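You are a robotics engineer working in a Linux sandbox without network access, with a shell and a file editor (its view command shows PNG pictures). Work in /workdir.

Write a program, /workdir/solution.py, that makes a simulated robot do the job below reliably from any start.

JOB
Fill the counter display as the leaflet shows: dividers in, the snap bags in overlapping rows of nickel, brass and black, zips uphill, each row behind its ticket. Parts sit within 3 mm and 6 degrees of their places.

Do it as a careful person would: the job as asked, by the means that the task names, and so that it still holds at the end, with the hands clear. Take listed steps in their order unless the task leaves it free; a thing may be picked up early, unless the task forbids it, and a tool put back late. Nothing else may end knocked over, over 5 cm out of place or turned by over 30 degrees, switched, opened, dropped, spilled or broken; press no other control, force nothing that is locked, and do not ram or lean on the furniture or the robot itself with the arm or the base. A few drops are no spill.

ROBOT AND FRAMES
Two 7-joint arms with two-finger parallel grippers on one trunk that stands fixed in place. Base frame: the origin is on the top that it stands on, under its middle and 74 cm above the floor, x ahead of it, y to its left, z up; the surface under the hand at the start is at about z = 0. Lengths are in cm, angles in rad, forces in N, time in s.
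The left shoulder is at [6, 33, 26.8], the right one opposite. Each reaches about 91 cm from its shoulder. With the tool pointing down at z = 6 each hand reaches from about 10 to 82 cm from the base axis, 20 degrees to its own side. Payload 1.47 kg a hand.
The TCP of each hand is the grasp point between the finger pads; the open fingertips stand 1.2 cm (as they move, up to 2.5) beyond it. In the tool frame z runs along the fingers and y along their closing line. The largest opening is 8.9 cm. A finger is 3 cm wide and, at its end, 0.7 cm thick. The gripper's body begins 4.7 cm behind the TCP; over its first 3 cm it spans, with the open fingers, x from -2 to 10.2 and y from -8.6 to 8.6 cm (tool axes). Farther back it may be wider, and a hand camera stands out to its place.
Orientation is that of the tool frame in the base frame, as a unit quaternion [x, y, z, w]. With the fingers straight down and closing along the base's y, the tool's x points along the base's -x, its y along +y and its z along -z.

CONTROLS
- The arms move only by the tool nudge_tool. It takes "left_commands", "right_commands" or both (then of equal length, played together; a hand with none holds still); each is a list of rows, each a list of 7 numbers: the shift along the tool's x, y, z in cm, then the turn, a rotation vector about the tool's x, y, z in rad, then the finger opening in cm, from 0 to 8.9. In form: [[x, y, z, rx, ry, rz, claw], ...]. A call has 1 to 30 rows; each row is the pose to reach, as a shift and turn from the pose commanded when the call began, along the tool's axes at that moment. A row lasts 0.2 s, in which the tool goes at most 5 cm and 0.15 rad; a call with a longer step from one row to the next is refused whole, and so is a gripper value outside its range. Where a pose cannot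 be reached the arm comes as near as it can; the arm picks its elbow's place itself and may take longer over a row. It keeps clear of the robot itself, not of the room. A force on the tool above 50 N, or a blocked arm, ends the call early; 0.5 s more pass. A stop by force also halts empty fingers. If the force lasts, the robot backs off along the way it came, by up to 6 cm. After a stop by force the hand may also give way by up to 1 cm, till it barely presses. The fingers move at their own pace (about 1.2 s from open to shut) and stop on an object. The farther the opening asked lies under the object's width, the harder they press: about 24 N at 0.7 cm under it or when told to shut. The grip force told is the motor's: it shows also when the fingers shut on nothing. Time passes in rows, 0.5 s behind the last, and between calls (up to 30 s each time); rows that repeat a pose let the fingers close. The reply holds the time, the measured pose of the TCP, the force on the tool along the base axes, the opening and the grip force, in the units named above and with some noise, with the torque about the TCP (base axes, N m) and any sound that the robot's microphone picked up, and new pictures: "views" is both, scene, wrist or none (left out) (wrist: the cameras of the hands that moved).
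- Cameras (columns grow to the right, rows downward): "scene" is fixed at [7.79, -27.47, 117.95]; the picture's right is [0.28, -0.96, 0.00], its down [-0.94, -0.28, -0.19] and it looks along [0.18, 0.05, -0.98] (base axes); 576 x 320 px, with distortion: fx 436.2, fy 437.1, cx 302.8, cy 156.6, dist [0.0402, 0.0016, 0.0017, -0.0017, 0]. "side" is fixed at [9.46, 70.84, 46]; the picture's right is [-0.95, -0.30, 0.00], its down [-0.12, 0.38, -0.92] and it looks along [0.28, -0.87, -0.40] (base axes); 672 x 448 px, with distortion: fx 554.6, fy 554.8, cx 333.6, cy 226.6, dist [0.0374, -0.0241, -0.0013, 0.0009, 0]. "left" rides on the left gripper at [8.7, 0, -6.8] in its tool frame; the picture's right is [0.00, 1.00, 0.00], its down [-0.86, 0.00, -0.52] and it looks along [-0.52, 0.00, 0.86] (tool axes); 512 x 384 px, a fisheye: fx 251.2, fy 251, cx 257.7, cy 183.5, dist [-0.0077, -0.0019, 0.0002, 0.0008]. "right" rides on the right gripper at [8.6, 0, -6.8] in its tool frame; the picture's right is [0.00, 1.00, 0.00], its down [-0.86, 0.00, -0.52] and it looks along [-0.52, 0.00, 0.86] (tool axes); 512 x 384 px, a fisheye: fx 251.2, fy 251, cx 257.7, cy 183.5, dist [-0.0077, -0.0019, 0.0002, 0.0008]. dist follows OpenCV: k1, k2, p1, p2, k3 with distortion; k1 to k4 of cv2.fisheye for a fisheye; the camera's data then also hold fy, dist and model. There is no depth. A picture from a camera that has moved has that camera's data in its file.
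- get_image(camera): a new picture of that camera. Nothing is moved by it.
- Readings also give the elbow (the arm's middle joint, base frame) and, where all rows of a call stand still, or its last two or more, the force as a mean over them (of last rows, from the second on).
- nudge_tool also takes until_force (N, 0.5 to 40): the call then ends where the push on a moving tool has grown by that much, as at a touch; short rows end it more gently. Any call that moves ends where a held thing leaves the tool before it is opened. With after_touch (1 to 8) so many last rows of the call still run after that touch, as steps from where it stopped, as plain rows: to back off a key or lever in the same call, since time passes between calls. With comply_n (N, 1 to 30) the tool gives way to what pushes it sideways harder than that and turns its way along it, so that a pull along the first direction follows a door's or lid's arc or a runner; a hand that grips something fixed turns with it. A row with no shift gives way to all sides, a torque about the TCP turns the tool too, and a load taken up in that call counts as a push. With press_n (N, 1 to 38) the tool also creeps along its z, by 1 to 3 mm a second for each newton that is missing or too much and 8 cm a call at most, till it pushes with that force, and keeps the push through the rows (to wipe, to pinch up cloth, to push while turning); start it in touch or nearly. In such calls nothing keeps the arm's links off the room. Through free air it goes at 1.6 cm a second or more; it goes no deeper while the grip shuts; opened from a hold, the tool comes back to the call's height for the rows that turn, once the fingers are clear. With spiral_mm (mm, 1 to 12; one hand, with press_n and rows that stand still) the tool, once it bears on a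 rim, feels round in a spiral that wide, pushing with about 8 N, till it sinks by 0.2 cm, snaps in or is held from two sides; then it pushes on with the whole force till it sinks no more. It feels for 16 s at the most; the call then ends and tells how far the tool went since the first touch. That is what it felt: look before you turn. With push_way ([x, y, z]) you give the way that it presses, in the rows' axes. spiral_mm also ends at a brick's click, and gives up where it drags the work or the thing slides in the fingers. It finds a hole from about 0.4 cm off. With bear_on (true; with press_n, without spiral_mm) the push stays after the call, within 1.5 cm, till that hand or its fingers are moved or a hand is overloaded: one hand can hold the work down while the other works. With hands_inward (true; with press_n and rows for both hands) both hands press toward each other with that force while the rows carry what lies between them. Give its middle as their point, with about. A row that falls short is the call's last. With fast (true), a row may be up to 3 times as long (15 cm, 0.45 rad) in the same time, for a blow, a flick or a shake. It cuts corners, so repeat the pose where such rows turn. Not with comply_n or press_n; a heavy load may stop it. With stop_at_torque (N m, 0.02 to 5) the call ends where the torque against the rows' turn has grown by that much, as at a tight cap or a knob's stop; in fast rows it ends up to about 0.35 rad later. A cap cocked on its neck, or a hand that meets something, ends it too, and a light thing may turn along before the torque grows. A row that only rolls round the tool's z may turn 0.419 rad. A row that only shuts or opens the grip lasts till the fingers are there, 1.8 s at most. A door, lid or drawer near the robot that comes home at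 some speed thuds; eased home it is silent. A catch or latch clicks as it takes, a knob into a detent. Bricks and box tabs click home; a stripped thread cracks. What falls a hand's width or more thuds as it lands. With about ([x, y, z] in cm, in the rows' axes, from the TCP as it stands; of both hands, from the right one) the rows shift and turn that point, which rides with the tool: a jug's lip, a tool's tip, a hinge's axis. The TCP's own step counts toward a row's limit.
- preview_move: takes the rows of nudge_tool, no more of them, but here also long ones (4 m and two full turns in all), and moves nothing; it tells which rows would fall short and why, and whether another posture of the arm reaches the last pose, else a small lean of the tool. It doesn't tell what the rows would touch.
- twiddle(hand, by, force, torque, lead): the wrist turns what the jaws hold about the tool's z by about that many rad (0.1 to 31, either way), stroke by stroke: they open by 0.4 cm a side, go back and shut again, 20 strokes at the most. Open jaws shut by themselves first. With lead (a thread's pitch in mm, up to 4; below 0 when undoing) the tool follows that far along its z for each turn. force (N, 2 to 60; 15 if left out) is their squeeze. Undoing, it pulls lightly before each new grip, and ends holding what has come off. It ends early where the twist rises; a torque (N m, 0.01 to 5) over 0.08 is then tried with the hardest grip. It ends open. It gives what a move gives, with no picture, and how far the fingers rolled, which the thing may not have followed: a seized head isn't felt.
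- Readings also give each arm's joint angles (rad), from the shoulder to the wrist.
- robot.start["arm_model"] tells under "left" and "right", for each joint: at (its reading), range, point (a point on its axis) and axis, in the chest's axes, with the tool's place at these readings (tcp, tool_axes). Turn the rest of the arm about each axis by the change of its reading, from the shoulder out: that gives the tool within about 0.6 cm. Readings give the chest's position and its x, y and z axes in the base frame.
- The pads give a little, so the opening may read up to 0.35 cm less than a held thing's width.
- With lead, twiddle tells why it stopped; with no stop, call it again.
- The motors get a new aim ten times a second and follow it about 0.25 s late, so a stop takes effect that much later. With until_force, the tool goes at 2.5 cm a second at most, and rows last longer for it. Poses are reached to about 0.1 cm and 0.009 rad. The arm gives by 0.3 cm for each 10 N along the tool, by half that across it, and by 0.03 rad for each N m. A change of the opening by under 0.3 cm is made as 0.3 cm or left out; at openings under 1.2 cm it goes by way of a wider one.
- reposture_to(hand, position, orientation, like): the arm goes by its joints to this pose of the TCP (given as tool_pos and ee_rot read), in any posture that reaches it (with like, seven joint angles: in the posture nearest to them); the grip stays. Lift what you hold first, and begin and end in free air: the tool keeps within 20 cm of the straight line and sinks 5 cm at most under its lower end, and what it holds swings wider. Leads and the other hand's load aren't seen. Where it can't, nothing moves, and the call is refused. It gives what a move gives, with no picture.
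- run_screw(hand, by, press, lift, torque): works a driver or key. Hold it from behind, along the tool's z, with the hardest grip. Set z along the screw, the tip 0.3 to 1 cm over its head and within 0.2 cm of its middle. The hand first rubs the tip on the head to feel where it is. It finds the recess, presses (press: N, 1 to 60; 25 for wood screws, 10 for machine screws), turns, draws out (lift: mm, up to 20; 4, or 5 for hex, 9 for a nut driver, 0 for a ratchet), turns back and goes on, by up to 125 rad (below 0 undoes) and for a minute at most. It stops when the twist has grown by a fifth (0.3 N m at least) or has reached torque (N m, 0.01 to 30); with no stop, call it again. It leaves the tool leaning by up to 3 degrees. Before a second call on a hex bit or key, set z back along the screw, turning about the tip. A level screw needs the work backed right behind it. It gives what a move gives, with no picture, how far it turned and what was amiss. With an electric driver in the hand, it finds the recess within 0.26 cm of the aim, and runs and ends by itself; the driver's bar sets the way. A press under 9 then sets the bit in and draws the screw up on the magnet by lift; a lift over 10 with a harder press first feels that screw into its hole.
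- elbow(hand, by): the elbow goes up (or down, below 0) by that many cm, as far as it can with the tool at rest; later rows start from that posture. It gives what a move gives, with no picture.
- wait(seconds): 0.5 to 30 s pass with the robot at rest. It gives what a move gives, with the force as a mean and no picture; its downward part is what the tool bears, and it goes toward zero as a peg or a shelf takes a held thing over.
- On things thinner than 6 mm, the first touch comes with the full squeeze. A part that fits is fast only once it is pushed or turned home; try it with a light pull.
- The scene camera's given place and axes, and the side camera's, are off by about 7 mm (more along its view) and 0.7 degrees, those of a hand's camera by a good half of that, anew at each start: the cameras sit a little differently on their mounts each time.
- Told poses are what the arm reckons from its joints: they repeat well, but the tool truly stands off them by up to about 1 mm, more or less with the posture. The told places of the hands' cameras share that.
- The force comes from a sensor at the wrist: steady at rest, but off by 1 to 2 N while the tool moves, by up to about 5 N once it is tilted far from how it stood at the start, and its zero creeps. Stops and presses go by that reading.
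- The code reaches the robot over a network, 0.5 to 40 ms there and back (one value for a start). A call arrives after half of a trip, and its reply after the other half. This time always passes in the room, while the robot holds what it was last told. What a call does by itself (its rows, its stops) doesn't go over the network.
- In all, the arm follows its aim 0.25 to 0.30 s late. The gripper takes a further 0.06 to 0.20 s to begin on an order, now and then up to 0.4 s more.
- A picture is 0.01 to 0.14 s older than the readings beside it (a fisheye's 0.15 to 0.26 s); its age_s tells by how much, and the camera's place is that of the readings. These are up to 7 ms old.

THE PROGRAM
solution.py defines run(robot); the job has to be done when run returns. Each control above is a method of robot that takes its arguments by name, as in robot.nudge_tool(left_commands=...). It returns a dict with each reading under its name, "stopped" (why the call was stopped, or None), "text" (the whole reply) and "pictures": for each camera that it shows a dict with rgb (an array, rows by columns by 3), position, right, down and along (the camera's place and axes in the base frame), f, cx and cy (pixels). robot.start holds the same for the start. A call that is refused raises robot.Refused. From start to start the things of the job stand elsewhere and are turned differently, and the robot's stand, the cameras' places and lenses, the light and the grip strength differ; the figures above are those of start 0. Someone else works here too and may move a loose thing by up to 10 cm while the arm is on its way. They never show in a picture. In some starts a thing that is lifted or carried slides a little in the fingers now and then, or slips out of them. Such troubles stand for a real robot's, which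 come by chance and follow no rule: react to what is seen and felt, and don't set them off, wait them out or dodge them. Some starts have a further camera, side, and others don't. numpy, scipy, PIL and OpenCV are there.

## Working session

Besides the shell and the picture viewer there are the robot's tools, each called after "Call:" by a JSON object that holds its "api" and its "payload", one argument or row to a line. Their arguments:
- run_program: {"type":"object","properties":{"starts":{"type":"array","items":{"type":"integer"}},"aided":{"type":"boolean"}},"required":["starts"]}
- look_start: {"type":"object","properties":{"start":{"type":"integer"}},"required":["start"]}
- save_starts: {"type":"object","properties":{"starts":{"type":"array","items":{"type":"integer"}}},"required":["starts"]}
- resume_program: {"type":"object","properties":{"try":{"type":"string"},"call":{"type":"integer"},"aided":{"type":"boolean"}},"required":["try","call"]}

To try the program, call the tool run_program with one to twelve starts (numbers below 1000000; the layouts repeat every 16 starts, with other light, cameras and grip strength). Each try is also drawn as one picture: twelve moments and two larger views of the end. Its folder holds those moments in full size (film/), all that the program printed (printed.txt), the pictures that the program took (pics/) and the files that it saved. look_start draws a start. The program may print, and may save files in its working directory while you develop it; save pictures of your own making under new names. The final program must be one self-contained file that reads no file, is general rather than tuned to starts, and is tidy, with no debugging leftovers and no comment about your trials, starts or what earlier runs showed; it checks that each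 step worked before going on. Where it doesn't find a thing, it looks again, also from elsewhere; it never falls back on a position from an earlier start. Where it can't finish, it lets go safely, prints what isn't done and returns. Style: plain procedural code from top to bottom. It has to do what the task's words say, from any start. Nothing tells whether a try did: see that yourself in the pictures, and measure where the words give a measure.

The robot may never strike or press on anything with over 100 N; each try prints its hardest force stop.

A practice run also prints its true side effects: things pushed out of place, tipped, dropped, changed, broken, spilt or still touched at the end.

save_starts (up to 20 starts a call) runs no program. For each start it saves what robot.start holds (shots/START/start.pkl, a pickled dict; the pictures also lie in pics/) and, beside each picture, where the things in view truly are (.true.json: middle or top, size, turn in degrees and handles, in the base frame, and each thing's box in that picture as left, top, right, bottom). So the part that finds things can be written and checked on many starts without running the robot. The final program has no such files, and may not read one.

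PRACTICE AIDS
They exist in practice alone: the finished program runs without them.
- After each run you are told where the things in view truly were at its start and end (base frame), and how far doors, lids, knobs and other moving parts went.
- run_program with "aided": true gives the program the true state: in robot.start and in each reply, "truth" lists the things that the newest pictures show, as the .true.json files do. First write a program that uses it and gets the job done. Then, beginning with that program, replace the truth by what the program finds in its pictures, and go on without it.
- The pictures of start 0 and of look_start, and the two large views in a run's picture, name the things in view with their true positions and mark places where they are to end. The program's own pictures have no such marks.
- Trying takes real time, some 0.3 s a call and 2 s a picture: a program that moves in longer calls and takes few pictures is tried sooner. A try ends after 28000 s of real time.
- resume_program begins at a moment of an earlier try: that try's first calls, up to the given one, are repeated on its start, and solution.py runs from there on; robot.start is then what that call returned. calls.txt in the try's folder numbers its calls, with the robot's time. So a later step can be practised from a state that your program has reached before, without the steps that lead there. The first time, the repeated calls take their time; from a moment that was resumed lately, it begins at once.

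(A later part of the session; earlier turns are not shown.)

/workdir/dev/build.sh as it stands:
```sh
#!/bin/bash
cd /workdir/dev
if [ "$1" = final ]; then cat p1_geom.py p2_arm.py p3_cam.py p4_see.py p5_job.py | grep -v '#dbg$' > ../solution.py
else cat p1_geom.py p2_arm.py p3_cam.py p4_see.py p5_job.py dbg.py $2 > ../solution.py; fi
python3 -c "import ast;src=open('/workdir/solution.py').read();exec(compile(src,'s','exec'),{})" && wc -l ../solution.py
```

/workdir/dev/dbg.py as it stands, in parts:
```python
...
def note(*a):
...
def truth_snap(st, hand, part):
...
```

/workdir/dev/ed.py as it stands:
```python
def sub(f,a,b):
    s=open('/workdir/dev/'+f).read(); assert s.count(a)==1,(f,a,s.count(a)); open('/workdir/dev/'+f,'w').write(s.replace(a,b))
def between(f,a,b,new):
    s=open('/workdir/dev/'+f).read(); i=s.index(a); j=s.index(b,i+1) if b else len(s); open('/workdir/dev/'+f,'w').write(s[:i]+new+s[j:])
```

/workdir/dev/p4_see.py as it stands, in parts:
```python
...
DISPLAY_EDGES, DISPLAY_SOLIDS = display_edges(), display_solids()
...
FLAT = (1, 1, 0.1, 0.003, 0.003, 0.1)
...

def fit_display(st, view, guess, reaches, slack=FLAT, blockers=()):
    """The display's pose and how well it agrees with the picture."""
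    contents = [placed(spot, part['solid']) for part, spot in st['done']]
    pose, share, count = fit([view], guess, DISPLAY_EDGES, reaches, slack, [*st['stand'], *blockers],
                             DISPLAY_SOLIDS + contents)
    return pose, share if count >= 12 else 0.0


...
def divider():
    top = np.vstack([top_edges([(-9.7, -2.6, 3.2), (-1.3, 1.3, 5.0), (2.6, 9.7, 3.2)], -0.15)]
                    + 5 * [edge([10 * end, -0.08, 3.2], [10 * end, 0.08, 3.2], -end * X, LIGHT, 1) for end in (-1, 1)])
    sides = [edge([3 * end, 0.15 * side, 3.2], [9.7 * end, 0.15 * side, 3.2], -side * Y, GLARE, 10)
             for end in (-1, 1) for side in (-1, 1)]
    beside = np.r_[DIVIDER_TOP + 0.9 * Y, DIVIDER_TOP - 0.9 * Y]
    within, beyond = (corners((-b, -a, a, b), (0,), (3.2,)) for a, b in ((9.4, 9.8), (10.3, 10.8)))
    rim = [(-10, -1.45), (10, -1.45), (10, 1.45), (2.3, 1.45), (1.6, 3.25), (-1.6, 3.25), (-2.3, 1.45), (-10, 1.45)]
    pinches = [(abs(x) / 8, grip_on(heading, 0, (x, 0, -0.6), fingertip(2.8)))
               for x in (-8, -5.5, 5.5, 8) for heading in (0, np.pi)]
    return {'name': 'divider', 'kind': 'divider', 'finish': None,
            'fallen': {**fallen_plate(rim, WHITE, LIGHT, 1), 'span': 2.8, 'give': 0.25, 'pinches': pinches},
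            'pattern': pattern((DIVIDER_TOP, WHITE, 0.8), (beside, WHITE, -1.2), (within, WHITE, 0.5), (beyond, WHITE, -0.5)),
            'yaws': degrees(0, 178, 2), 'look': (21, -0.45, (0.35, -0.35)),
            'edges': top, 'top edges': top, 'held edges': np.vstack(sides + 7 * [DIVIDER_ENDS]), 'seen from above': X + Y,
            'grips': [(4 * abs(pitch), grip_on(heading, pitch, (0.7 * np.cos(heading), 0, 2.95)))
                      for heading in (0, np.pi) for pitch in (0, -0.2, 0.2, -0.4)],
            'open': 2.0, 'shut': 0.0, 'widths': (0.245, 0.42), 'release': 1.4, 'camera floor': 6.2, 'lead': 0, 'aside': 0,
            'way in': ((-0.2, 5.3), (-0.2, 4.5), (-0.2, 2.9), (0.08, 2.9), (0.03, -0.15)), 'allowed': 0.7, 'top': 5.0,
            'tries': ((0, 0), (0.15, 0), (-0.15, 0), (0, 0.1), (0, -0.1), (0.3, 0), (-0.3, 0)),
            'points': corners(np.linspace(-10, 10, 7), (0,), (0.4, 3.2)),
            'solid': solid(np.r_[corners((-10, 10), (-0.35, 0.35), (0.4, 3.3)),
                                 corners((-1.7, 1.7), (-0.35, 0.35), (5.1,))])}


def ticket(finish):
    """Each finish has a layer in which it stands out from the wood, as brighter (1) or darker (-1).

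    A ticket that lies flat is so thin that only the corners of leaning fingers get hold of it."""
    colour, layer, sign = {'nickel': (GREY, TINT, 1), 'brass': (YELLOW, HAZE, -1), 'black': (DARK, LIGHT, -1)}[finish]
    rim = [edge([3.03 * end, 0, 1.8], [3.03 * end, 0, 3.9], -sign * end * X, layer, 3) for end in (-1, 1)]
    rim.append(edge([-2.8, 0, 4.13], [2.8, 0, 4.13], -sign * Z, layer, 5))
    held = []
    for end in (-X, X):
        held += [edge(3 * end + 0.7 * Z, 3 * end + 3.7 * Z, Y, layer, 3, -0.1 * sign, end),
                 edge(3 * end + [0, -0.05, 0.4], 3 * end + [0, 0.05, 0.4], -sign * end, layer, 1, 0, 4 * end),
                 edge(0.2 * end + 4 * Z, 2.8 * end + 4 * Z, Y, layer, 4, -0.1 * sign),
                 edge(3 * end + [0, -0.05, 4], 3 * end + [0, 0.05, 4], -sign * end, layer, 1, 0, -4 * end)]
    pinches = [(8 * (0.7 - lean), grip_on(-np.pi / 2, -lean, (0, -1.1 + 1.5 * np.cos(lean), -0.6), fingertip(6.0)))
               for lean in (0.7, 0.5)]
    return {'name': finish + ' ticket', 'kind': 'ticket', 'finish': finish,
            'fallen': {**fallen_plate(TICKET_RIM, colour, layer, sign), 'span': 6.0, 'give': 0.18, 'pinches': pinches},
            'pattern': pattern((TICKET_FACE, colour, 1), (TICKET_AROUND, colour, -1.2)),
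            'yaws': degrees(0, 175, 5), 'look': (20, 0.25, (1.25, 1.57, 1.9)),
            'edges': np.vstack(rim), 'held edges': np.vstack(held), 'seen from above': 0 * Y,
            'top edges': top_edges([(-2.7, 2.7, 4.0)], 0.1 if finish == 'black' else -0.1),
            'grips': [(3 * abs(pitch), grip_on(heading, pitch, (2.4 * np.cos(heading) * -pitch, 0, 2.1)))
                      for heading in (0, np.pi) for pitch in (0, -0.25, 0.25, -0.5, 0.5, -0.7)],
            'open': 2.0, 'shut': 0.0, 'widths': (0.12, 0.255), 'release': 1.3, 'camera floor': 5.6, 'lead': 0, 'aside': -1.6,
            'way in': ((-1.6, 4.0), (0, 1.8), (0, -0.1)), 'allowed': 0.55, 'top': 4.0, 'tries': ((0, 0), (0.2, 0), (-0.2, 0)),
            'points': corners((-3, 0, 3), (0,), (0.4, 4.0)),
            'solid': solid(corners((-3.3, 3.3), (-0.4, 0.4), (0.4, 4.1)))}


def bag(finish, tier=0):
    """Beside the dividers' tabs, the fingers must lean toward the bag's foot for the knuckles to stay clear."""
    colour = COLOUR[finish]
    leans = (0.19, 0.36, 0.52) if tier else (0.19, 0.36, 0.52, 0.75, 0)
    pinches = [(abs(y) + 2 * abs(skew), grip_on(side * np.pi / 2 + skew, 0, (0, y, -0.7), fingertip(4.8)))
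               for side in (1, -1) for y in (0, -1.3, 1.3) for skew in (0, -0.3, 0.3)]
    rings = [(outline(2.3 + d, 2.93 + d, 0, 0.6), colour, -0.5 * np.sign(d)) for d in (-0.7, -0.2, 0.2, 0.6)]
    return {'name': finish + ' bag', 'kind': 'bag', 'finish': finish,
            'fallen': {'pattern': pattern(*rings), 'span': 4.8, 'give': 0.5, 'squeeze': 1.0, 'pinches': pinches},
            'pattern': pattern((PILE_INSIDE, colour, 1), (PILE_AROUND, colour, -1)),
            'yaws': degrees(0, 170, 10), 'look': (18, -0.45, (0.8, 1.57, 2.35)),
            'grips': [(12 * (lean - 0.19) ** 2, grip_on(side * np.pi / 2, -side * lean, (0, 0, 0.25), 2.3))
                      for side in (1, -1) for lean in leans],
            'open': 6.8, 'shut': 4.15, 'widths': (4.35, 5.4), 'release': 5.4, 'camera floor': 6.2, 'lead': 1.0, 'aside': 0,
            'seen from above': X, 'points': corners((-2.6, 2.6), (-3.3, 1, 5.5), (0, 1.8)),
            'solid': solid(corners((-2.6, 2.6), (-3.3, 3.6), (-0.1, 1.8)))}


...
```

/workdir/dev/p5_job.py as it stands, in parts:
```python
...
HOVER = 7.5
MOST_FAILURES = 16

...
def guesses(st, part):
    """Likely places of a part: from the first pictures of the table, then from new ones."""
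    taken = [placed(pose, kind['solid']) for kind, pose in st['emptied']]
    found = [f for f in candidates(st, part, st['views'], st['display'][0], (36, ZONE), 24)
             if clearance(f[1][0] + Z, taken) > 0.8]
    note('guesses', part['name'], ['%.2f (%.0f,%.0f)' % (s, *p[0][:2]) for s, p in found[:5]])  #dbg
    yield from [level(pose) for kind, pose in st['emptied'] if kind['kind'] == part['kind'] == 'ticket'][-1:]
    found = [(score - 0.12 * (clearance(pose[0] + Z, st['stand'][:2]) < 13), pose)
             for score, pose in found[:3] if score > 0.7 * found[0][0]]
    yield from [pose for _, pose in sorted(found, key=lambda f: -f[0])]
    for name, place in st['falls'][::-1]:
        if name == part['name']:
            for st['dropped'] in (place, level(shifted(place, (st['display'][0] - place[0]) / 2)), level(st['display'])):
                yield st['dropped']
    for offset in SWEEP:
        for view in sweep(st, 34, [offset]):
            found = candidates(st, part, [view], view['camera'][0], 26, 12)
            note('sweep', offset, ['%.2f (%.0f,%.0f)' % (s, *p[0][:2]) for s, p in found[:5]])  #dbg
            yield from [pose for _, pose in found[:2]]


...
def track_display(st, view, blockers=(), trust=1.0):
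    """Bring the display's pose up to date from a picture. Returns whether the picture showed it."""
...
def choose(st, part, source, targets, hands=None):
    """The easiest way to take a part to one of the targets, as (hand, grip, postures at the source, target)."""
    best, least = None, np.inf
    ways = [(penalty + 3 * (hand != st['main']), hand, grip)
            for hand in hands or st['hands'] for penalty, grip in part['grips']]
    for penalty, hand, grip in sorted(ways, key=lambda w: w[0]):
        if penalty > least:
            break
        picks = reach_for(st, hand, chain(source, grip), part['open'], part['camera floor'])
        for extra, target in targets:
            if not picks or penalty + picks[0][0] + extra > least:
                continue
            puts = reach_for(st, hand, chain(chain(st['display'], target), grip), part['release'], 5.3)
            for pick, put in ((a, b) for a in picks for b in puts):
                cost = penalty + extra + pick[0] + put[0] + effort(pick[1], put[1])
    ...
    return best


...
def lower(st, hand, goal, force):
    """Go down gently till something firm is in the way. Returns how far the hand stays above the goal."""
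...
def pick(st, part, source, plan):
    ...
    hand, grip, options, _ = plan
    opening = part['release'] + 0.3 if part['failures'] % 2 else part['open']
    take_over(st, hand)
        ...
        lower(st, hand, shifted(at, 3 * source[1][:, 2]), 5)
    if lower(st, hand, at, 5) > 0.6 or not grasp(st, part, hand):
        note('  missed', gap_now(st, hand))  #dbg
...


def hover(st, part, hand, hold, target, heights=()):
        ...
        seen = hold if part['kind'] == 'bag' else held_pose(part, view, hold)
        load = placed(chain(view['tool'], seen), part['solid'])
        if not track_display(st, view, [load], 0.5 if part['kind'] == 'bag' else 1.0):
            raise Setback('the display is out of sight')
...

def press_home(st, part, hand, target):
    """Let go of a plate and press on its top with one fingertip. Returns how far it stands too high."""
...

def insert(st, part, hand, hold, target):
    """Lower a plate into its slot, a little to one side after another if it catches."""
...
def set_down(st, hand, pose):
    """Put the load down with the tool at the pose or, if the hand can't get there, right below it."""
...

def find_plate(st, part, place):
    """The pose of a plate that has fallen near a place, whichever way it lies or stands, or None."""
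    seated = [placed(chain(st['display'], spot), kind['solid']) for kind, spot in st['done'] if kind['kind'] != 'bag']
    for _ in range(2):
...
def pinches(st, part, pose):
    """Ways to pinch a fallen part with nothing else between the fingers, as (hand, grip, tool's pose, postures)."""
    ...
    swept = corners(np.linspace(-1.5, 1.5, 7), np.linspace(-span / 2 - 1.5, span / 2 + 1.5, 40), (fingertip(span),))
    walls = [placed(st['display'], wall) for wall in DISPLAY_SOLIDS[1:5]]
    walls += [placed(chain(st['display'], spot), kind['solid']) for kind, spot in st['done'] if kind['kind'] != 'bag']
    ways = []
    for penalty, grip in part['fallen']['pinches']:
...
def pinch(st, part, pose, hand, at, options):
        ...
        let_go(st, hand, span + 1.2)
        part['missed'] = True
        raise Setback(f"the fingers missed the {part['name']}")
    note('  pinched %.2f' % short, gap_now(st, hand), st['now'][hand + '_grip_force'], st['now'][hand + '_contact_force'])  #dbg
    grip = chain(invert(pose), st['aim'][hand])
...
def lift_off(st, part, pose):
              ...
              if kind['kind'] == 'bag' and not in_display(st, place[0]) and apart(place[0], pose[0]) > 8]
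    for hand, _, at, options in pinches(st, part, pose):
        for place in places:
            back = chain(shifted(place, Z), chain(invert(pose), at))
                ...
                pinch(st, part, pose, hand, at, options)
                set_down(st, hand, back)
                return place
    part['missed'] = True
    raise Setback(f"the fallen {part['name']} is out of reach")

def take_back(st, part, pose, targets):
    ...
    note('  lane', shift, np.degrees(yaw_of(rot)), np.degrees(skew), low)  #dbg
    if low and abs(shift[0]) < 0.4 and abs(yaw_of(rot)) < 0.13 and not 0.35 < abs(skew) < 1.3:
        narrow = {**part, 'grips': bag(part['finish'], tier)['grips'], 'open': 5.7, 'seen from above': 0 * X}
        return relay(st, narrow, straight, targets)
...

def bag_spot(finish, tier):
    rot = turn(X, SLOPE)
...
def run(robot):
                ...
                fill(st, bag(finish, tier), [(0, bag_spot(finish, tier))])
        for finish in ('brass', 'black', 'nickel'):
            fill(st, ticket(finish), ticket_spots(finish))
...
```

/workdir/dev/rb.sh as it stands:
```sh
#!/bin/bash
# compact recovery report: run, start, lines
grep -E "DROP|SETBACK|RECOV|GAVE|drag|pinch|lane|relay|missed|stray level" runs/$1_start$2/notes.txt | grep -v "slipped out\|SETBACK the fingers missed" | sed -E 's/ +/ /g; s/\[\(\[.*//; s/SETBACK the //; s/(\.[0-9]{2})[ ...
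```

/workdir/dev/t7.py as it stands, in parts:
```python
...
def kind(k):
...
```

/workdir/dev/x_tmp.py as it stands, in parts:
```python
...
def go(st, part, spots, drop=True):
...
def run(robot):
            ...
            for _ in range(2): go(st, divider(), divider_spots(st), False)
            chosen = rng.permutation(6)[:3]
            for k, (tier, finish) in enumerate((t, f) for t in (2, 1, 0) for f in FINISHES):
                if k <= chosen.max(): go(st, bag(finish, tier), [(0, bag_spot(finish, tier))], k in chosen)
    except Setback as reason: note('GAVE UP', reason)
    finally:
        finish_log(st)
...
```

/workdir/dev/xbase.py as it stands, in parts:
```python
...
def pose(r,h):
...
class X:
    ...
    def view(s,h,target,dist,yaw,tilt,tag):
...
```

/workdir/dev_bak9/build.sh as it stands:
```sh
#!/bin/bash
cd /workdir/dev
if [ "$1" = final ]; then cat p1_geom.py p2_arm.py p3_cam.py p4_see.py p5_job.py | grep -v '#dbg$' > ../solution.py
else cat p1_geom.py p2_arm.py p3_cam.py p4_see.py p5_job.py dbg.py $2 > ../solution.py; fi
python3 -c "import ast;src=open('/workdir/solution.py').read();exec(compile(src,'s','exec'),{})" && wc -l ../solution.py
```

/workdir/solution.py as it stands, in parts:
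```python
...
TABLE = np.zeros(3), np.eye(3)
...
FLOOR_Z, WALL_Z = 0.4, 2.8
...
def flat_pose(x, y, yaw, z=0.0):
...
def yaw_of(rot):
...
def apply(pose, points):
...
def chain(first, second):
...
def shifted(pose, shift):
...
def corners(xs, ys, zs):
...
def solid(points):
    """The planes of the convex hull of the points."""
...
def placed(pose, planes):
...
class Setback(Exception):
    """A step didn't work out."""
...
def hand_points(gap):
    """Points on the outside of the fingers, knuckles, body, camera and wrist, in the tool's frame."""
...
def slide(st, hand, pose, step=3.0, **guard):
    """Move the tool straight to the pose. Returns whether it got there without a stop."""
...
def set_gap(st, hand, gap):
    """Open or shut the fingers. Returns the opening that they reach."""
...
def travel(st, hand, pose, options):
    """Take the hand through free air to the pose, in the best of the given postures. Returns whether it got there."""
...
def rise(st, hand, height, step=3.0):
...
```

```bash
cd /workdir/dev; grep -n "\['open'\]\|'open':\|\['release'\]\|'release':" p*.py | cut -c1-140; cat > e29.py <<'E'
from ed import *
sub('p4_see.py',"'open': 2.0, 'shut': 0.0, 'widths': (0.245, 0.42)","'open': (2.0, 1.7), 'shut': 0.0, 'widths': (0.245, 0.42)")
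sub('p4_see.py',"'open': 2.0, 'shut': 0.0, 'widths': (0.12, 0.255)","'open': (2.0, 1.6), 'shut': 0.0, 'widths': (0.12, 0.255)")
sub('p4_see.py',"'open': 6.8, 'shut': 4.15, 'widths': (4.35, 5.4), 'release': 5.4,","'open': (6.8, 5.7), 'shut': 4.15, 'widths': (4.35, 5.4), 'release': 5.2,")
sub('p4_see.py',"'span': 4.8, 'give': 0.5,","'span': 4.8, 'give': 0.75,")
sub('p4_see.py',"""            'solid': solid(np.r_[corners((-10, 10), (-0.35, 0.35), (0.4, 3.3)),
                                 corners((-1.7, 1.7), (-0.35, 0.35), (5.1,))])}""",
"""            'solids': [solid(corners((-10, 10), (-0.3, 0.3), (0.4, 3.25))), solid(tab)]}""")
sub('p4_see.py',"""    return {'name': 'divider',""","""    tab = np.r_[corners((-2.4, 2.4), (-0.3, 0.3), (3.2,)), corners((-1.7, 1.7), (-0.3, 0.3), (5.05,))]
    return {'name': 'divider',""")
sub('p4_see.py',"'solid': solid(corners((-3.3, 3.3), (-0.4, 0.4), (0.4, 4.1)))}","'solids': [solid(corners((-3.3, 3.3), (-0.4, 0.4), (0.4, 4.1)))]}")
sub('p4_see.py',"'solid': solid(corners((-2.6, 2.6), (-3.3, 3.6), (-0.1, 1.8)))}","'solids': [solid(corners((-2.6, 2.6), (-3.3, 3.6), (-0.1, 1.8)))]}")
sub('p4_see.py',"""def fit_display(st, view, guess, reaches, slack=FLAT, blockers=()):
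    \"\"\"The display's pose and how well it agrees with the picture.\"\"\"
    contents = [placed(spot, part['solid']) for part, spot in st['done']]
""","""def solids_of(parts, frame=TABLE):
    \"\"\"The solids of parts that are given as (part, pose in the frame).\"\"\"
    return [placed(chain(frame, pose), piece) for part, pose in parts for piece in part['solids']]


def fit_display(st, view, guess, reaches, slack=FLAT, blockers=()):
    \"\"\"The display's pose and how well it agrees with the picture.\"\"\"
""")
sub('p4_see.py',"DISPLAY_SOLIDS + contents)","DISPLAY_SOLIDS + solids_of(st['done']))")
sub('p5_job.py',"taken = [placed(pose, kind['solid']) for kind, pose in st['emptied']]","taken = solids_of(st['emptied'])")
sub('p5_job.py',"""        load = placed(chain(view['tool'], seen), part['solid'])
        if not track_display(st, view, [load], 0.5""","""        if not track_display(st, view, solids_of([(part, seen)], view['tool']), 0.5""")
sub('p5_job.py',"seated = [placed(chain(st['display'], spot), kind['solid']) for kind, spot in st['done'] if kind['kind'] != 'bag']","seated = seated_plates(st)")
sub('p5_job.py',"""    walls = [placed(st['display'], wall) for wall in DISPLAY_SOLIDS[1:5]]
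    walls += [placed(chain(st['display'], spot), kind['solid']) for kind, spot in st['done'] if kind['kind'] != 'bag']
""","""    walls = [placed(st['display'], wall) for wall in DISPLAY_SOLIDS[1:5]] + seated_plates(st)
""")
sub('p5_job.py',"def find_plate(st,","""def seated_plates(st):
    return solids_of([(part, spot) for part, spot in st['done'] if part['kind'] != 'bag'], st['display'])


def find_plate(st,""")
sub('p5_job.py',"chain(source, grip), part['open'], part['camera floor'])","chain(source, grip), part['open'][0], part['camera floor'])")
sub('p5_job.py',"opening = part['release'] + 0.3 if part['failures'] % 2 else part['open']","opening = part['open'][part['failures'] % 2]")
sub('p5_job.py',"if lower(st, hand, at, 5) > 0.6 or not grasp","if lower(st, hand, at, 5) > 0.6 + source[0][2] / 5 or not grasp")
sub('p5_job.py',"'open': 5.7, 'seen from above': 0 * X}","'open': (5.3, 5.45), 'seen from above': 0 * X}")
sub('p5_job.py',"abs(shift[0]) < 0.4 and abs(yaw_of(rot)) < 0.13 and","abs(shift[0]) < 0.25 and abs(yaw_of(rot)) < 0.13 and")
between('p5_job.py',"def press_home(","def insert(",'''def press_top(st, hand, top, force):
    """Press on a plate with one fingertip, which just touches it at the given pose. Returns how far it stands too high."""
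    aside = 0.35 * top[1][:, 1] * np.sign(top[1][:, 1] @ (top[0] - st['arms'][hand]['base']))
    set_gap(st, hand, 0.0)
    slide(st, hand, shifted(top, aside + 1.5 * Z), 1.0)
    high = lower(st, hand, shifted(top, aside - 0.8 * Z), force) - 0.8
    note('  stands high by %.2f' % high)  #dbg
    slide(st, hand, shifted(top, (2.0 + max(high, 0)) * Z), 1.0)
    return high


def touching(pose, height):
    """The pose, raised or lowered so that the shut fingertips end at this height."""
    return shifted(pose, (height - apply(pose, hand_points(0.0))[:, 2].min()) * Z)


def press_home(st, part, hand, target):
    """Let go of a plate and press on its top. Returns how far it stands too high."""
    here = st['aim'][hand]
    top = touching(here, target[0][2] + part['top'])
    rise(st, hand, touching(here, WALL_Z)[0][2], 0.3)
    st['load'] = None
    set_gap(st, hand, part['release'])
    rise(st, hand, top[0][2] + 1.6, 1.0)
    high = press_top(st, hand, top, 4)
    if high < -0.45:
        st['dropped'] = flat_pose(*here[0][:2], 0)
        raise Setback(f"the {part['name']} has fallen over")
    return high


''')
sub('p5_job.py',"def bag_spot(",'''def check_dividers(st):
    """Feel whether the dividers are still home after the bags have gone in between them, and press them down if not."""
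    for part, spot in [done for done in st['done'] if done[0]['kind'] == 'divider']:
        for force in (4, 12, 4, 20, 4):
            plan = choose(st, part, chain(st['display'], spot), [(0, spot)], st['calibrated'])
            if not plan:
                break
            hand, top = plan[0], touching(chain(chain(st['display'], spot), plan[1]), spot[0][2] + part['top'])
            if not travel(st, hand, shifted(top, 5 * Z), plan[2]):
                break
            high = press_top(st, hand, top, force)
            rise(st, hand, top[0][2] + 5)
            if force == 4 and high < 0.25:
                break
        else:
            raise Setback("a divider stands too high and won't go down")


def bag_spot(''')
sub('p5_job.py',"""        for finish in ('brass', 'black', 'nickel'):""","""        check_dividers(st)
        for finish in ('brass', 'black', 'nickel'):""")
E
python3 e29.py; grep -n "'solid'" p*.py dbg.py x_tmp.py; python3 - <<'E'
s=open('/workdir/dev/x_tmp.py').read()
s=s.replace("""[(0, bag_spot(finish, tier))], k in chosen)
""","""[(0, bag_spot(finish, tier))], k in chosen)
            note('DIVS', truth_snap(st, st['working'], divider())); check_dividers(st); note('DIVS', truth_snap(st, st['working'], divider()))
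""").replace("if k <= chosen.max(): go(st, bag(finish, tier),","if k <= 4: go(st, {**bag(finish, tier), 'release': 5.9 if k == 4 else 5.2},").replace("rng.permutation(6)[:3]","rng.permutation(4)[:2]")
open('/workdir/dev/x_tmp.py','w').write(s)
E
./build.sh dev x_tmp.py; python3 -m py_compile ../solution.py
```

```text
p3_cam.py:69:        view['open'] = mask.astype(np.float32)
p3_cam.py:70:    return view['open']
p4_see.py:349:            'open': 2.0, 'shut': 0.0, 'widths': (0.245, 0.42), 'release': 1.4, 'camera floor': 6.2, 'lead': 0, 'aside': 0,
p4_see.py:380:            'open': 2.0, 'shut': 0.0, 'widths': (0.12, 0.255), 'release': 1.3, 'camera floor': 5.6, 'lead': 0, 'aside': -1.6,
p4_see.py:399:            'open': 6.8, 'shut': 4.15, 'widths': (4.35, 5.4), 'release': 5.4, 'camera floor': 6.2, 'lead': 1.0, 'aside': 0,
p5_job.py:198:        picks = reach_for(st, hand, chain(source, grip), part['open'], part['camera floor'])
p5_job.py:202:            puts = reach_for(st, hand, chain(chain(st['display'], target), grip), part['release'], 5.3)
p5_job.py:278:    opening = part['release'] + 0.3 if part['failures'] % 2 else part['open']
p5_job.py:311:            approach(st, hand, at, reach_for(st, hand, at, part['release'], 0), over[0] - at[0])
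p5_job.py:335:    set_gap(st, hand, part['release'])
p5_job.py:360:                set_gap(st, hand, part['release'])
p5_job.py:374:        let_go(st, hand, part['release'])
p5_job.py:384:    if not travel(st, hand, shifted(pose, HOVER * Z), reach_for(st, hand, pose, load['release'], 0)):
p5_job.py:387:    let_go(st, hand, load['release'])
p5_job.py:572:    take_up(st, {**part, 'release': span + 1.0}, hand, apply(invert(grip), part['fallen']['pattern'][0]), st['aim'][hand])
p5_job.py:620:    set_gap(st, leaver, load['release'] if taken else 4.0)
p5_job.py:687:        narrow = {**part, 'grips': bag(part['finish'], tier)['grips'], 'open': 5.7, 'seen from above': 0 * X}
1962 ../solution.py
```

Call:
{"api": "run_program", "payload": {
  "starts": [139,142,144,145,146,148,149,150],
  "aided": true
}}

```text
start 139: the program ran to its end; ended at 448 s after 316 calls; force stops 0; side effects: none; picture: runs/041_start139/film.png
truly, at the start (base frame, cm): counter display middle [27.3, -20.2, 2.3], turned -84.0 degrees; nickel snap bag middle [13.3, -1.1, 0.9], turned -80.0 degrees; nickel snap bag middle [37.7, 7.2, 0.9], turned -93.0 degrees; nickel snap bag middle [16.1, -58.6, 0.9], turned -84.0 degrees; brass snap bag middle [18.3, 18.3, 0.9], turned 33.0 degrees; brass snap bag middle [30.3, -0.9, 0.9], turned -78.0 degrees; brass snap bag middle [23.8, -39.4, 0.9], turned -100.0 degrees; black snap bag middle [22.5, 7.1, 0.9], turned -90.0 degrees; black snap bag middle [42.9, 18.4, 0.9], turned -57.0 degrees; black snap bag middle [13.6, -48.2, 0.9], turned -70.0 degrees; row divider middle [47.1, -49.2, 2.7], turned -7.0 degrees; row divider middle [50.7, -49.7, 2.7], turned -7.0 degrees; nickel ticket middle [38.5, -55.6, 2.2], turned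 -77.0 degrees; brass ticket middle [35.0, -40.4, 2.2], turned -77.0 degrees; black ticket middle [36.8, -48.0, 2.2], turned -77.0 degrees; white snap cap middle [27.8, -72.6, 0.9], turned -90.0 degrees
truly, at the end (base frame, cm): counter display middle [27.4, -20.2, 2.3], turned -84.0 degrees; nickel snap bag middle [33.1, -11.3, 3.2], turned -84.0 degrees; nickel snap bag middle [37.7, 7.2, 0.9], turned -93.0 degrees; nickel snap bag middle [16.1, -58.6, 0.9], turned -84.0 degrees; brass snap bag middle [18.3, 18.3, 0.9], turned 33.0 degrees; brass snap bag middle [28.1, -20.2, 3.2], turned -84.0 degrees; brass snap bag middle [23.8, -39.4, 0.9], turned -100.0 degrees; black snap bag middle [22.5, 7.1, 0.9], turned -90.0 degrees; black snap bag middle [42.9, 18.4, 0.9], turned -57.0 degrees; black snap bag middle [13.6, -48.2, 0.9], turned -70.0 degrees; row divider middle [27.9, -16.0, 2.9], turned 96.0 degrees; row divider middle [28.7, -24.1, 2.9], turned 96.0 degrees; nickel ticket middle [38.5, -55.6, 2.2], turned -77.0 degrees; brass ticket middle [35.0, -40.4, 2.2], turned -77.0 degrees; black ticket middle [36.8, -48.0, 2.2], turned -77.0 degrees; ticket rest middle [36.8, -48.0, 0.8], turned -77.0 degrees
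real 526 s, 64 pictures, 3 done

start 142: the program ran to its end; ended at 412 s after 292 calls; force stops 0; side effects: none; picture: runs/041_start142/film.png
truly, at the start (base frame, cm): counter display middle [29.9, -20.6, 2.3], turned -86.0 degrees; nickel snap bag middle [25.5, -0.7, 0.9], turned -37.0 degrees; nickel snap bag middle [36.8, 7.9, 0.9], turned -82.0 degrees; nickel snap bag middle [24.1, -58.1, 0.9], turned -108.0 degrees; brass snap bag middle [12.2, 5.5, 0.9], turned -70.0 degrees; brass snap bag middle [36.9, -2.2, 0.9], turned -81.0 degrees; brass snap bag middle [24.4, -40.1, 0.9], turned -84.0 degrees; black snap bag middle [24.8, 11.8, 0.9], turned -90.0 degrees; black snap bag middle [45.0, 19.4, 0.9], turned -87.0 degrees; black snap bag middle [22.7, -49.0, 0.9], turned -99.0 degrees; row divider middle [41.4, -50.1, 2.7], turned -2.0 degrees; row divider middle [45.0, -50.2, 2.7], turned -2.0 degrees; nickel ticket middle [33.6, -55.6, 2.2], turned -95.0 degrees; brass ticket middle [34.9, -40.1, 2.2], turned -95.0 degrees; black ticket middle [34.3, -47.9, 2.2], turned -95.0 degrees; counter display leaflet middle [62.9, -18.2, 13.3], turned -80.0 degrees
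truly, at the end (base frame, cm): counter display middle [29.9, -20.6, 2.3], turned -86.0 degrees; nickel snap bag middle [29.3, 4.9, 0.9], turned 2.0 degrees; nickel snap bag middle [37.1, 7.8, 0.9], turned -83.0 degrees; nickel snap bag middle [24.1, -58.1, 0.9], turned -108.0 degrees; brass snap bag middle [12.2, 5.5, 0.9], turned -70.0 degrees; brass snap bag middle [36.9, -2.2, 0.9], turned -81.0 degrees; brass snap bag middle [24.4, -40.1, 0.9], turned -84.0 degrees; black snap bag middle [24.5, 11.9, 0.9], turned -89.0 degrees; black snap bag middle [45.0, 19.4, 0.9], turned -87.0 degrees; black snap bag middle [22.7, -49.0, 0.9], turned -99.0 degrees; row divider middle [31.1, -24.6, 2.9], turned 94.0 degrees; row divider middle [30.5, -16.4, 2.9], turned 94.0 degrees; nickel ticket middle [33.6, -55.6, 2.2], turned -95.0 degrees; brass ticket middle [34.9, -40.1, 2.2], turned -95.0 degrees; black ticket middle [34.3, -47.9, 2.2], turned -95.0 degrees; stock carton middle [37.0, 32.0, 3.0], turned -90.0 degrees
real 494 s, 48 pictures, 2 done

start 144: the program ran to its end; ended at 673 s after 471 calls; force stops 0; side effects: none; picture: runs/041_start144/film.png
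truly, at the start (base frame, cm): counter display middle [28.5, -19.9, 2.3], turned -80.0 degrees; nickel snap bag middle [22.3, 0.0, 0.9], turned -80.0 degrees; nickel snap bag middle [38.5, 9.4, 0.9], turned -94.0 degrees; nickel snap bag middle [15.8, -56.4, 0.9], turned -79.0 degrees; brass snap bag middle [24.5, 18.8, 0.9], turned -117.0 degrees; brass snap bag middle [37.9, 0.6, 0.9], turned -91.0 degrees; brass snap bag middle [25.9, -40.8, 0.9], turned 90.0 degrees; black snap bag middle [20.9, 9.1, 0.9], turned -74.0 degrees; black snap bag middle [44.1, 18.7, 0.9], turned -73.0 degrees; black snap bag middle [19.7, -47.9, 0.9], turned -93.0 degrees; row divider middle [49.6, -46.9, 2.7], turned -22.0 degrees; row divider middle [53.0, -48.3, 2.7], turned -22.0 degrees; nickel ticket middle [35.4, -55.9, 2.2], turned -98.0 degrees; brass ticket middle [37.6, -40.5, 2.2], turned -98.0 degrees; black ticket middle [36.5, -48.2, 2.2], turned -98.0 degrees; counter display leaflet middle [58.6, -11.0, 13.3], turned -98.0 degrees
truly, at the end (base frame, cm): counter display middle [28.5, -19.9, 2.3], turned -80.0 degrees; nickel snap bag middle [27.8, -11.7, 3.2], turned 100.0 degrees; nickel snap bag middle [38.5, 9.4, 0.9], turned -94.0 degrees; nickel snap bag middle [33.5, -10.6, 3.2], turned -80.0 degrees; brass snap bag middle [24.5, 18.8, 0.9], turned -117.0 degrees; brass snap bag middle [35.0, -18.7, 3.2], turned -80.0 degrees; brass snap bag middle [29.3, -19.7, 3.2], turned -80.0 degrees; black snap bag middle [36.4, -26.8, 3.2], turned -80.0 degrees; black snap bag middle [44.1, 18.7, 0.9], turned -73.0 degrees; black snap bag middle [19.7, -47.9, 0.9], turned -93.0 degrees; row divider middle [30.2, -23.7, 2.9], turned 100.0 degrees; row divider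 middle [28.7, -15.7, 2.9], turned 100.0 degrees; nickel ticket middle [35.4, -55.9, 2.2], turned -98.0 degrees; brass ticket middle [37.6, -40.5, 2.2], turned -98.0 degrees; black ticket middle [36.5, -48.2, 2.2], turned -98.0 degrees; ticket rest middle [36.5, -48.2, 0.8], turned -98.0 degrees
real 801 s, 82 pictures, 7 done

start 145: the program ran to its end; ended at 445 s after 311 calls; force stops 0; side effects: none; picture: runs/041_start145/film.png
truly, at the start (base frame, cm): counter display middle [35.8, -19.7, 2.3], turned 19.0 degrees; nickel snap bag middle [19.0, 0.8, 0.9], turned -96.0 degrees; nickel snap bag middle [37.6, 8.6, 0.9], turned -88.0 degrees; nickel snap bag middle [18.9, -56.4, 0.9], turned -98.0 degrees; brass snap bag middle [16.8, 17.5, 0.9], turned -92.0 degrees; brass snap bag middle [40.4, 0.0, 0.9], turned -85.0 degrees; brass snap bag middle [22.0, -40.8, 0.9], turned -88.0 degrees; black snap bag middle [21.9, 10.2, 0.9], turned -87.0 degrees; black snap bag middle [36.7, 17.9, 0.9], turned -17.0 degrees; black snap bag middle [21.9, -47.7, 0.9], turned -91.0 degrees; row divider middle [45.9, -50.6, 2.7], turned -3.0 degrees; row divider middle [49.5, -50.8, 2.7], turned -3.0 degrees; nickel ticket middle [34.8, -56.0, 2.2], turned -84.0 degrees; brass ticket middle [33.0, -40.5, 2.2], turned -84.0 degrees; black ticket middle [33.9, -48.3, 2.2], turned -84.0 degrees; counter display leaflet middle [66.0, -19.9, 13.3], turned -86.0 degrees
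truly, at the end (base frame, cm): counter display middle [35.8, -19.7, 2.3], turned 19.0 degrees; nickel snap bag middle [19.0, 0.8, 0.9], turned -96.0 degrees; nickel snap bag middle [25.8, -16.3, 3.2], turned 19.0 degrees; nickel snap bag middle [18.9, -56.4, 0.9], turned -98.0 degrees; brass snap bag middle [16.8, 17.5, 0.9], turned -92.0 degrees; brass snap bag middle [33.6, -13.5, 3.2], turned 19.0 degrees; brass snap bag middle [22.0, -40.8, 0.9], turned -88.0 degrees; black snap bag middle [37.2, -20.2, 3.7], turned -60.0 degrees; black snap bag middle [36.7, 17.9, 0.9], turned -17.0 degrees; black snap bag middle [21.9, -47.7, 0.9], turned -91.0 degrees; row divider middle [39.4, -17.4, 2.9], turned 19.0 degrees; row divider middle [31.6, -20.2, 2.9], turned 19.0 degrees; nickel ticket middle [34.8, -56.0, 2.2], turned -84.0 degrees; brass ticket middle [33.0, -40.5, 2.2], turned -84.0 degrees; black ticket middle [33.9, -48.3, 2.2], turned -84.0 degrees; counter display leaflet middle [66.0, -19.9, 13.3], turned -86.0 degrees
real 533 s, 54 pictures, 4 done

start 146: the program ran to its end; ended at 434 s after 291 calls; force stops 0; side effects: none; picture: runs/041_start146/film.png
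truly, at the start (base frame, cm): counter display middle [35.9, -18.2, 2.3], turned -172.0 degrees; nickel snap bag middle [14.7, -9.3, 0.9], turned -113.0 degrees; nickel snap bag middle [47.1, 6.9, 0.9], turned -98.0 degrees; nickel snap bag middle [19.9, -57.7, 0.9], turned -78.0 degrees; brass snap bag middle [17.5, 16.5, 0.9], turned -103.0 degrees; brass snap bag middle [34.3, -0.7, 0.9], turned -91.0 degrees; brass snap bag middle [21.2, -36.8, 0.9], turned -84.0 degrees; black snap bag middle [18.6, 4.6, 0.9], turned -75.0 degrees; black snap bag middle [37.9, 16.5, 0.9], turned -123.0 degrees; black snap bag middle [22.2, -46.1, 0.9], turned -125.0 degrees; row divider middle [46.1, -48.2, 2.7], turned 31.0 degrees; row divider middle [49.2, -46.4, 2.7], turned 31.0 degrees; nickel ticket middle [33.9, -53.0, 2.2], turned -86.0 degrees; brass ticket middle [33.0, -37.4, 2.2], turned -86.0 degrees; black ticket middle [33.4, -45.2, 2.2], turned -86.0 degrees; counter display leaflet middle [64.1, -12.3, 13.3], turned -88.0 degrees
truly, at the end (base frame, cm): counter display middle [36.0, -18.3, 2.3], turned -172.0 degrees; nickel snap bag middle [14.7, -9.3, 0.9], turned -113.0 degrees; nickel snap bag middle [45.0, -23.6, 3.2], turned -172.0 degrees; nickel snap bag middle [19.9, -57.7, 0.9], turned -78.0 degrees; brass snap bag middle [17.5, 16.5, 0.9], turned -103.0 degrees; brass snap bag middle [36.5, -17.2, 3.7], turned -92.0 degrees; brass snap bag middle [21.2, -36.8, 0.9], turned -84.0 degrees; black snap bag middle [18.6, 4.6, 0.9], turned -75.0 degrees; black snap bag middle [37.9, 16.5, 0.9], turned -123.0 degrees; black snap bag middle [22.2, -46.1, 0.9], turned -125.0 degrees; row divider middle [40.2, -18.6, 2.9], turned 8.0 degrees; row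 divider middle [32.0, -19.7, 2.9], turned 8.0 degrees; nickel ticket middle [33.9, -53.0, 2.2], turned -86.0 degrees; brass ticket middle [33.0, -37.4, 2.2], turned -86.0 degrees; black ticket middle [33.4, -45.2, 2.2], turned -86.0 degrees; counter display leaflet middle [64.1, -12.3, 13.3], turned -88.0 degrees
real 530 s, 51 pictures, 3 done

start 148: the program ran to its end; ended at 644 s after 433 calls; force stops 0; side effects: none; picture: runs/041_start148/film.png
truly, at the start (base frame, cm): counter display middle [27.5, -19.5, 2.3], turned 180.0 degrees; nickel snap bag middle [20.0, -1.9, 0.9], turned -87.0 degrees; nickel snap bag middle [37.9, 9.6, 0.9], turned -96.0 degrees; nickel snap bag middle [20.9, -57.5, 0.9], turned -82.0 degrees; brass snap bag middle [20.7, 20.1, 0.9], turned -74.0 degrees; brass snap bag middle [37.8, -2.3, 0.9], turned -75.0 degrees; brass snap bag middle [21.0, -37.5, 0.9], turned -63.0 degrees; black snap bag middle [13.1, 6.0, 0.9], turned -97.0 degrees; black snap bag middle [44.6, 19.2, 0.9], turned -77.0 degrees; black snap bag middle [17.5, -46.4, 0.9], turned -91.0 degrees; row divider middle [41.0, -46.3, 2.7], turned 11.0 degrees; row divider middle [44.6, -45.7, 2.7], turned 11.0 degrees; nickel ticket middle [32.6, -54.9, 2.2], turned -91.0 degrees; brass ticket middle [32.8, -39.3, 2.2], turned -91.0 degrees; black ticket middle [32.7, -47.1, 2.2], turned -91.0 degrees; white snap cap middle [27.8, -72.6, 0.9], turned -90.0 degrees
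truly, at the end (base frame, cm): counter display middle [27.5, -19.5, 2.3], turned 180.0 degrees; nickel snap bag middle [35.7, -26.0, 3.2], turned 180.0 degrees; nickel snap bag middle [38.4, 9.8, 0.9], turned -81.0 degrees; nickel snap bag middle [20.9, -57.5, 0.9], turned -82.0 degrees; brass snap bag middle [20.7, 20.1, 0.9], turned -74.0 degrees; brass snap bag middle [27.4, -26.0, 3.2], turned 180.0 degrees; brass snap bag middle [21.0, -37.5, 0.9], turned -63.0 degrees; black snap bag middle [19.2, -25.9, 3.2], turned 180.0 degrees; black snap bag middle [44.6, 19.2, 0.9], turned -77.0 degrees; black snap bag middle [17.5, -46.4, 0.9], turned -91.0 degrees; row divider middle [31.6, -20.3, 2.9], turned -1.0 degrees; row divider middle [23.4, -20.3, 2.9], turned 180.0 degrees; nickel ticket middle [32.6, -54.9, 2.2], turned -91.0 degrees; brass ticket middle [32.8, -39.3, 2.2], turned -91.0 degrees; black ticket middle [32.7, -47.1, 2.2], turned -91.0 degrees; stock carton middle [37.0, 32.0, 3.0], turned -90.0 degrees
real 778 s, 68 pictures, 5 done

start 149: the program ran to its end; ended at 441 s after 310 calls; force stops 0; side effects: none; picture: runs/041_start149/film.png
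truly, at the start (base frame, cm): counter display middle [33.0, -19.9, 2.3], turned -89.0 degrees; nickel snap bag middle [16.9, -6.1, 0.9], turned 177.0 degrees; nickel snap bag middle [37.6, 9.1, 0.9], turned -104.0 degrees; nickel snap bag middle [17.0, -60.4, 0.9], turned 118.0 degrees; brass snap bag middle [10.6, 12.6, 0.9], turned -116.0 degrees; brass snap bag middle [36.9, -2.5, 0.9], turned -81.0 degrees; brass snap bag middle [20.4, -40.4, 0.9], turned -96.0 degrees; black snap bag middle [25.3, 11.5, 0.9], turned -88.0 degrees; black snap bag middle [24.8, 19.2, 0.9], turned -88.0 degrees; black snap bag middle [18.1, -50.8, 0.9], turned -73.0 degrees; row divider middle [40.1, -45.4, 2.7], turned 2.0 degrees; row divider middle [43.7, -45.3, 2.7], turned 2.0 degrees; nickel ticket middle [32.5, -57.6, 2.2], turned -93.0 degrees; brass ticket middle [33.2, -42.1, 2.2], turned -93.0 degrees; black ticket middle [32.8, -49.8, 2.2], turned -93.0 degrees; counter display leaflet middle [60.7, -26.7, 13.3], turned -83.0 degrees
truly, at the end (base frame, cm): counter display middle [33.0, -19.9, 2.3], turned -89.0 degrees; nickel snap bag middle [39.5, -11.7, 3.2], turned -89.0 degrees; nickel snap bag middle [37.6, 9.1, 0.9], turned -104.0 degrees; nickel snap bag middle [17.0, -60.4, 0.9], turned 118.0 degrees; brass snap bag middle [10.6, 12.6, 0.9], turned -116.0 degrees; brass snap bag middle [33.8, -19.7, 3.2], turned -89.0 degrees; brass snap bag middle [20.4, -40.4, 0.9], turned -96.0 degrees; black snap bag middle [25.3, 11.5, 0.9], turned -88.0 degrees; black snap bag middle [24.8, 19.2, 0.9], turned -88.0 degrees; black snap bag middle [18.1, -50.8, 0.9], turned -73.0 degrees; row divider middle [34.0, -24.0, 2.9], turned 90.0 degrees; row divider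 middle [33.9, -15.8, 2.9], turned 90.0 degrees; nickel ticket middle [32.5, -57.6, 2.2], turned -93.0 degrees; brass ticket middle [33.2, -42.1, 2.2], turned -93.0 degrees; black ticket middle [32.8, -49.8, 2.2], turned -93.0 degrees; counter display leaflet middle [60.7, -26.7, 13.3], turned -83.0 degrees
real 536 s, 63 pictures, 3 done

start 150: the program ran to its end; ended at 387 s after 269 calls; force stops 0; side effects: none; picture: runs/041_start150/film.png
truly, at the start (base frame, cm): counter display middle [32.9, -18.0, 2.3], turned -89.0 degrees; nickel snap bag middle [12.1, -11.5, 0.9], turned -72.0 degrees; nickel snap bag middle [48.7, 1.6, 0.9], turned -103.0 degrees; nickel snap bag middle [16.7, -58.6, 0.9], turned -109.0 degrees; brass snap bag middle [12.7, 14.5, 0.9], turned 160.0 degrees; brass snap bag middle [36.4, 4.3, 0.9], turned -95.0 degrees; brass snap bag middle [17.5, -37.6, 0.9], turned 161.0 degrees; black snap bag middle [13.3, 3.2, 0.9], turned -85.0 degrees; black snap bag middle [28.0, 19.9, 0.9], turned -95.0 degrees; black snap bag middle [17.0, -48.2, 0.9], turned -105.0 degrees; row divider middle [42.6, -48.2, 2.7], turned -12.0 degrees; row divider middle [46.1, -48.9, 2.7], turned -12.0 degrees; nickel ticket middle [32.4, -56.8, 2.2], turned -90.0 degrees; brass ticket middle [32.5, -41.2, 2.2], turned -90.0 degrees; black ticket middle [32.4, -49.0, 2.2], turned -90.0 degrees; white snap cap middle [27.8, -72.6, 0.9], turned -90.0 degrees
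truly, at the end (base frame, cm): counter display middle [32.9, -18.0, 2.3], turned -89.0 degrees; nickel snap bag middle [33.7, -17.4, 4.0], turned -40.0 degrees; nickel snap bag middle [48.7, 1.6, 0.9], turned -103.0 degrees; nickel snap bag middle [16.7, -58.6, 0.9], turned -109.0 degrees; brass snap bag middle [12.7, 14.5, 0.9], turned 160.0 degrees; brass snap bag middle [36.4, 4.3, 0.9], turned -95.0 degrees; brass snap bag middle [17.5, -37.6, 0.9], turned 161.0 degrees; black snap bag middle [13.3, 3.2, 0.9], turned -85.0 degrees; black snap bag middle [28.0, 19.9, 0.9], turned -95.0 degrees; black snap bag middle [17.0, -48.2, 0.9], turned -105.0 degrees; row divider middle [33.9, -22.2, 2.9], turned 91.0 degrees; row divider middle [33.7, -13.9, 2.9], turned 91.0 degrees; nickel ticket middle [32.4, -56.8, 2.2], turned -90.0 degrees; brass ticket middle [32.5, -41.2, 2.2], turned -90.0 degrees; black ticket middle [32.4, -49.0, 2.2], turned -90.0 degrees; counter display leaflet middle [63.5, -25.5, 13.3], turned -91.0 degrees
real 483 s, 46 pictures, 2 done
```

```bash
cd /workdir; for s in 139 142 144 145 146 148 149 150; do echo -n "$s: "; grep -E "DROP|RECOV|GAVE|DIVS|stands" runs/041_start$s/notes.txt | tail -n +3 | sed -E 's/^\[[0-9|]+\] +//; s/DROP (\w+) bag.*/D \1/; s/RECOVERED.* ([0-9]+)$/ok \1/; s/GAVE UP.*/GAVE UP/; s/stands high by/h/; s/\(\[[-0-9.]+, [-0-9.]+, ([0-9.]+)\], [-0-9.]+, [0-9]+\)/\1/g' | tr '\n' ';'; echo; done
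```

```text
139: D brass;GAVE UP;
142: D nickel;GAVE UP;
144: D nickel;ok 6;D nickel;ok 5;DIVS [2.9, 2.9];h -0.01;h -0.02;DIVS [2.9, 2.9];
145: D black;GAVE UP;
146: D brass;GAVE UP;
148: D nickel;ok 4;D nickel;GAVE UP;
149: D brass;GAVE UP;
150: D nickel;GAVE UP;
```

```bash
cd /workdir
for s in 139 149 142 148; do echo "== $s"; dev/rb.sh 041 $s 70 44 | tr ';' '\n' | grep -v " S \[\|dragged" | tail -11 | cut -d' ' -f2- | tr '\n' ';'; echo; done; grep -h "lower short" runs/041_start1{39,49}/notes.txt | awk '{printf "%s ", $4}' | tail -c 200
```

```text
== 139
missed 5.35;lane [0.20 0.80 0.00] 2.0 2.11 True;missed 5.35;lane [0.20 0.70 -0.00] -1.99 -2.92 True;missed 5.35;lane [0.30 0.70 -0.00] -1.99 -2.54 True;drag [-0.03 0.30 0.00] [-0.01 -0.04 -0.23;lane [0.10 0.70 0.00] 2.00 -3.73 True;missed 5.48;GAVE UP no brass bag can be found and bro;;
== 149
drag [-0.00 -0.30 0.00] [0.03 0.01 -0.18];lane [-0.10 0.70 0.00] 1.99 -3.87 True;missed 5.32;lane [-0.10 0.70 -0.00] 1.99 -2.98 True;missed 5.32;lane [-0.20 0.70 0.00] 2.00 1.61 True;missed 5.32;lane [-0.20 0.70 -0.00] 2.00 -5.10 True;missed 5.32;GAVE UP no brass bag can be found and bro;;
== 142
pinched 0.50 4.29 11.5 [-0.6, -0.6, 2.8];pinched 0.90 4.33 11.7 [-0.2, -1.4, 3.0];pinched 0.32 4.29 11.5 [0.2, -2.2, 3.0];pinched 1.03 4.29 11.2 [3.3, -2.7, 5.7];pinched 0.62 4.33 12.7 [-0.5, -0.3, 3.1];pinched 0.59 4.22 9.8 [-0.1, -0.8, 3.4];pinched 0.00 4.29 12.0 [0.1, -0.1, 11.1];pinched 0.00 4.51 18.5 [-2.2, 0.1, 5.2];pinched 0.00 4.66 24.0 [-0.2, 0.4, 0.6];GAVE UP no nickel bag can be found and br;;
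== 148
pinched 0.00 4.39 15.0 [-0.6, 0.5, 4.5];pinched 0.00 4.16 9.7 [-2.1, -0.5, 6.6];pinched -0.00 4.45 16.9 [0.0, 0.9, 3.2];pinched -0.00 4.45 16.2 [-0.5, 1.0, 4.2];pinch missed 0.00 4.03 [-1.0, -0.7, 4.9];lane [-0.90 0.00 0.00] -24.00 55.54 True;drag [-0.26 -0.56 0.00] [-0.00 -0.02 -0.7;pinched -0.00 4.24 12.4 [-1.8, -1.1, 7.6];pinched -0.00 4.76 20.7 [0.0, -0.5, 1.1];GAVE UP no nickel bag can be found and br;;
0.83 0.83 1.47 1.46 1.47 1.47 1.48 1.48 1.54 1.55 1.45 1.44 1.48 1.48 0.77 0.77 1.47 1.47 0.78 0.78 0.79 0.79 0.81 0.80 0.81 0.81 1.50 1.50 1.51 1.51 0.84 0.82 1.50 1.50 1.49 1.52 1.51 1.51 1.50 1.50 
```

```bash
cd /workdir; grep -h "lower short" runs/040_start145/notes.txt | tail -6 | awk '{printf "%s ", $4}'; echo; grep -h -A4 " lane " runs/041_start144/notes.txt | grep -E "lane|lower|gripped|missed" | sed -E 's/ +/ /g' | cut -d' ' -f2- | cut -c1-40 | tail -8 | tr '\n' ';'; echo; grep -h -B3 "gripped 4" runs/0{28,31,39}*/notes.txt | grep -c "lower short"
```

```text
1.12 1.13 1.14 1.12 1.12 1.12 
lower short 0.88 [-0.6, -1.2, 1.0];lower short 0.87 [-0.5, -1.1, 1.1];lane [-0.30 0.20 0.00] 2.000000000000002;lower short 0.86 [-0.5, -1.2, 0.8];lower short 0.86 [-0.7, -1.1, 0.8];lane [-0.20 0.10 0.00] 4.000000000000004;gripped 4.76 16.3 [-0.9, -1.7, 3.4];lower short 0.09 [0.1, -1.0, 0.6];
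7
```

```bash
cd /workdir/dev; cat > e30.py <<'E'
from ed import *
sub('p5_job.py',"'open': (5.3, 5.45), 'seen from above': 0 * X}","'open': (5.05, 5.05 if tier == 1 else 5.4), 'seen from above': 0 * X}")
sub('p5_job.py',"MOST_FAILURES = 16","MOST_FAILURES = 24")
sub('p5_job.py',"""    for hand, _, at, options in pinches(st, part, pose):
        for place in places:""","""    part['missed'] = True
    for hand, _, at, options in pinches(st, part, pose):
        for place in places:""")
sub('p5_job.py',"""                set_down(st, hand, back)
                return place
    part['missed'] = True
""","""                set_down(st, hand, back)
                part['missed'] = False
                return place
""")
sub('p4_see.py',"'release': 5.2,","'release': 5.1,")
E
python3 e30.py; ./build.sh dev; python3 -m py_compile ../solution.py
```

```text
1913 ../solution.py
```

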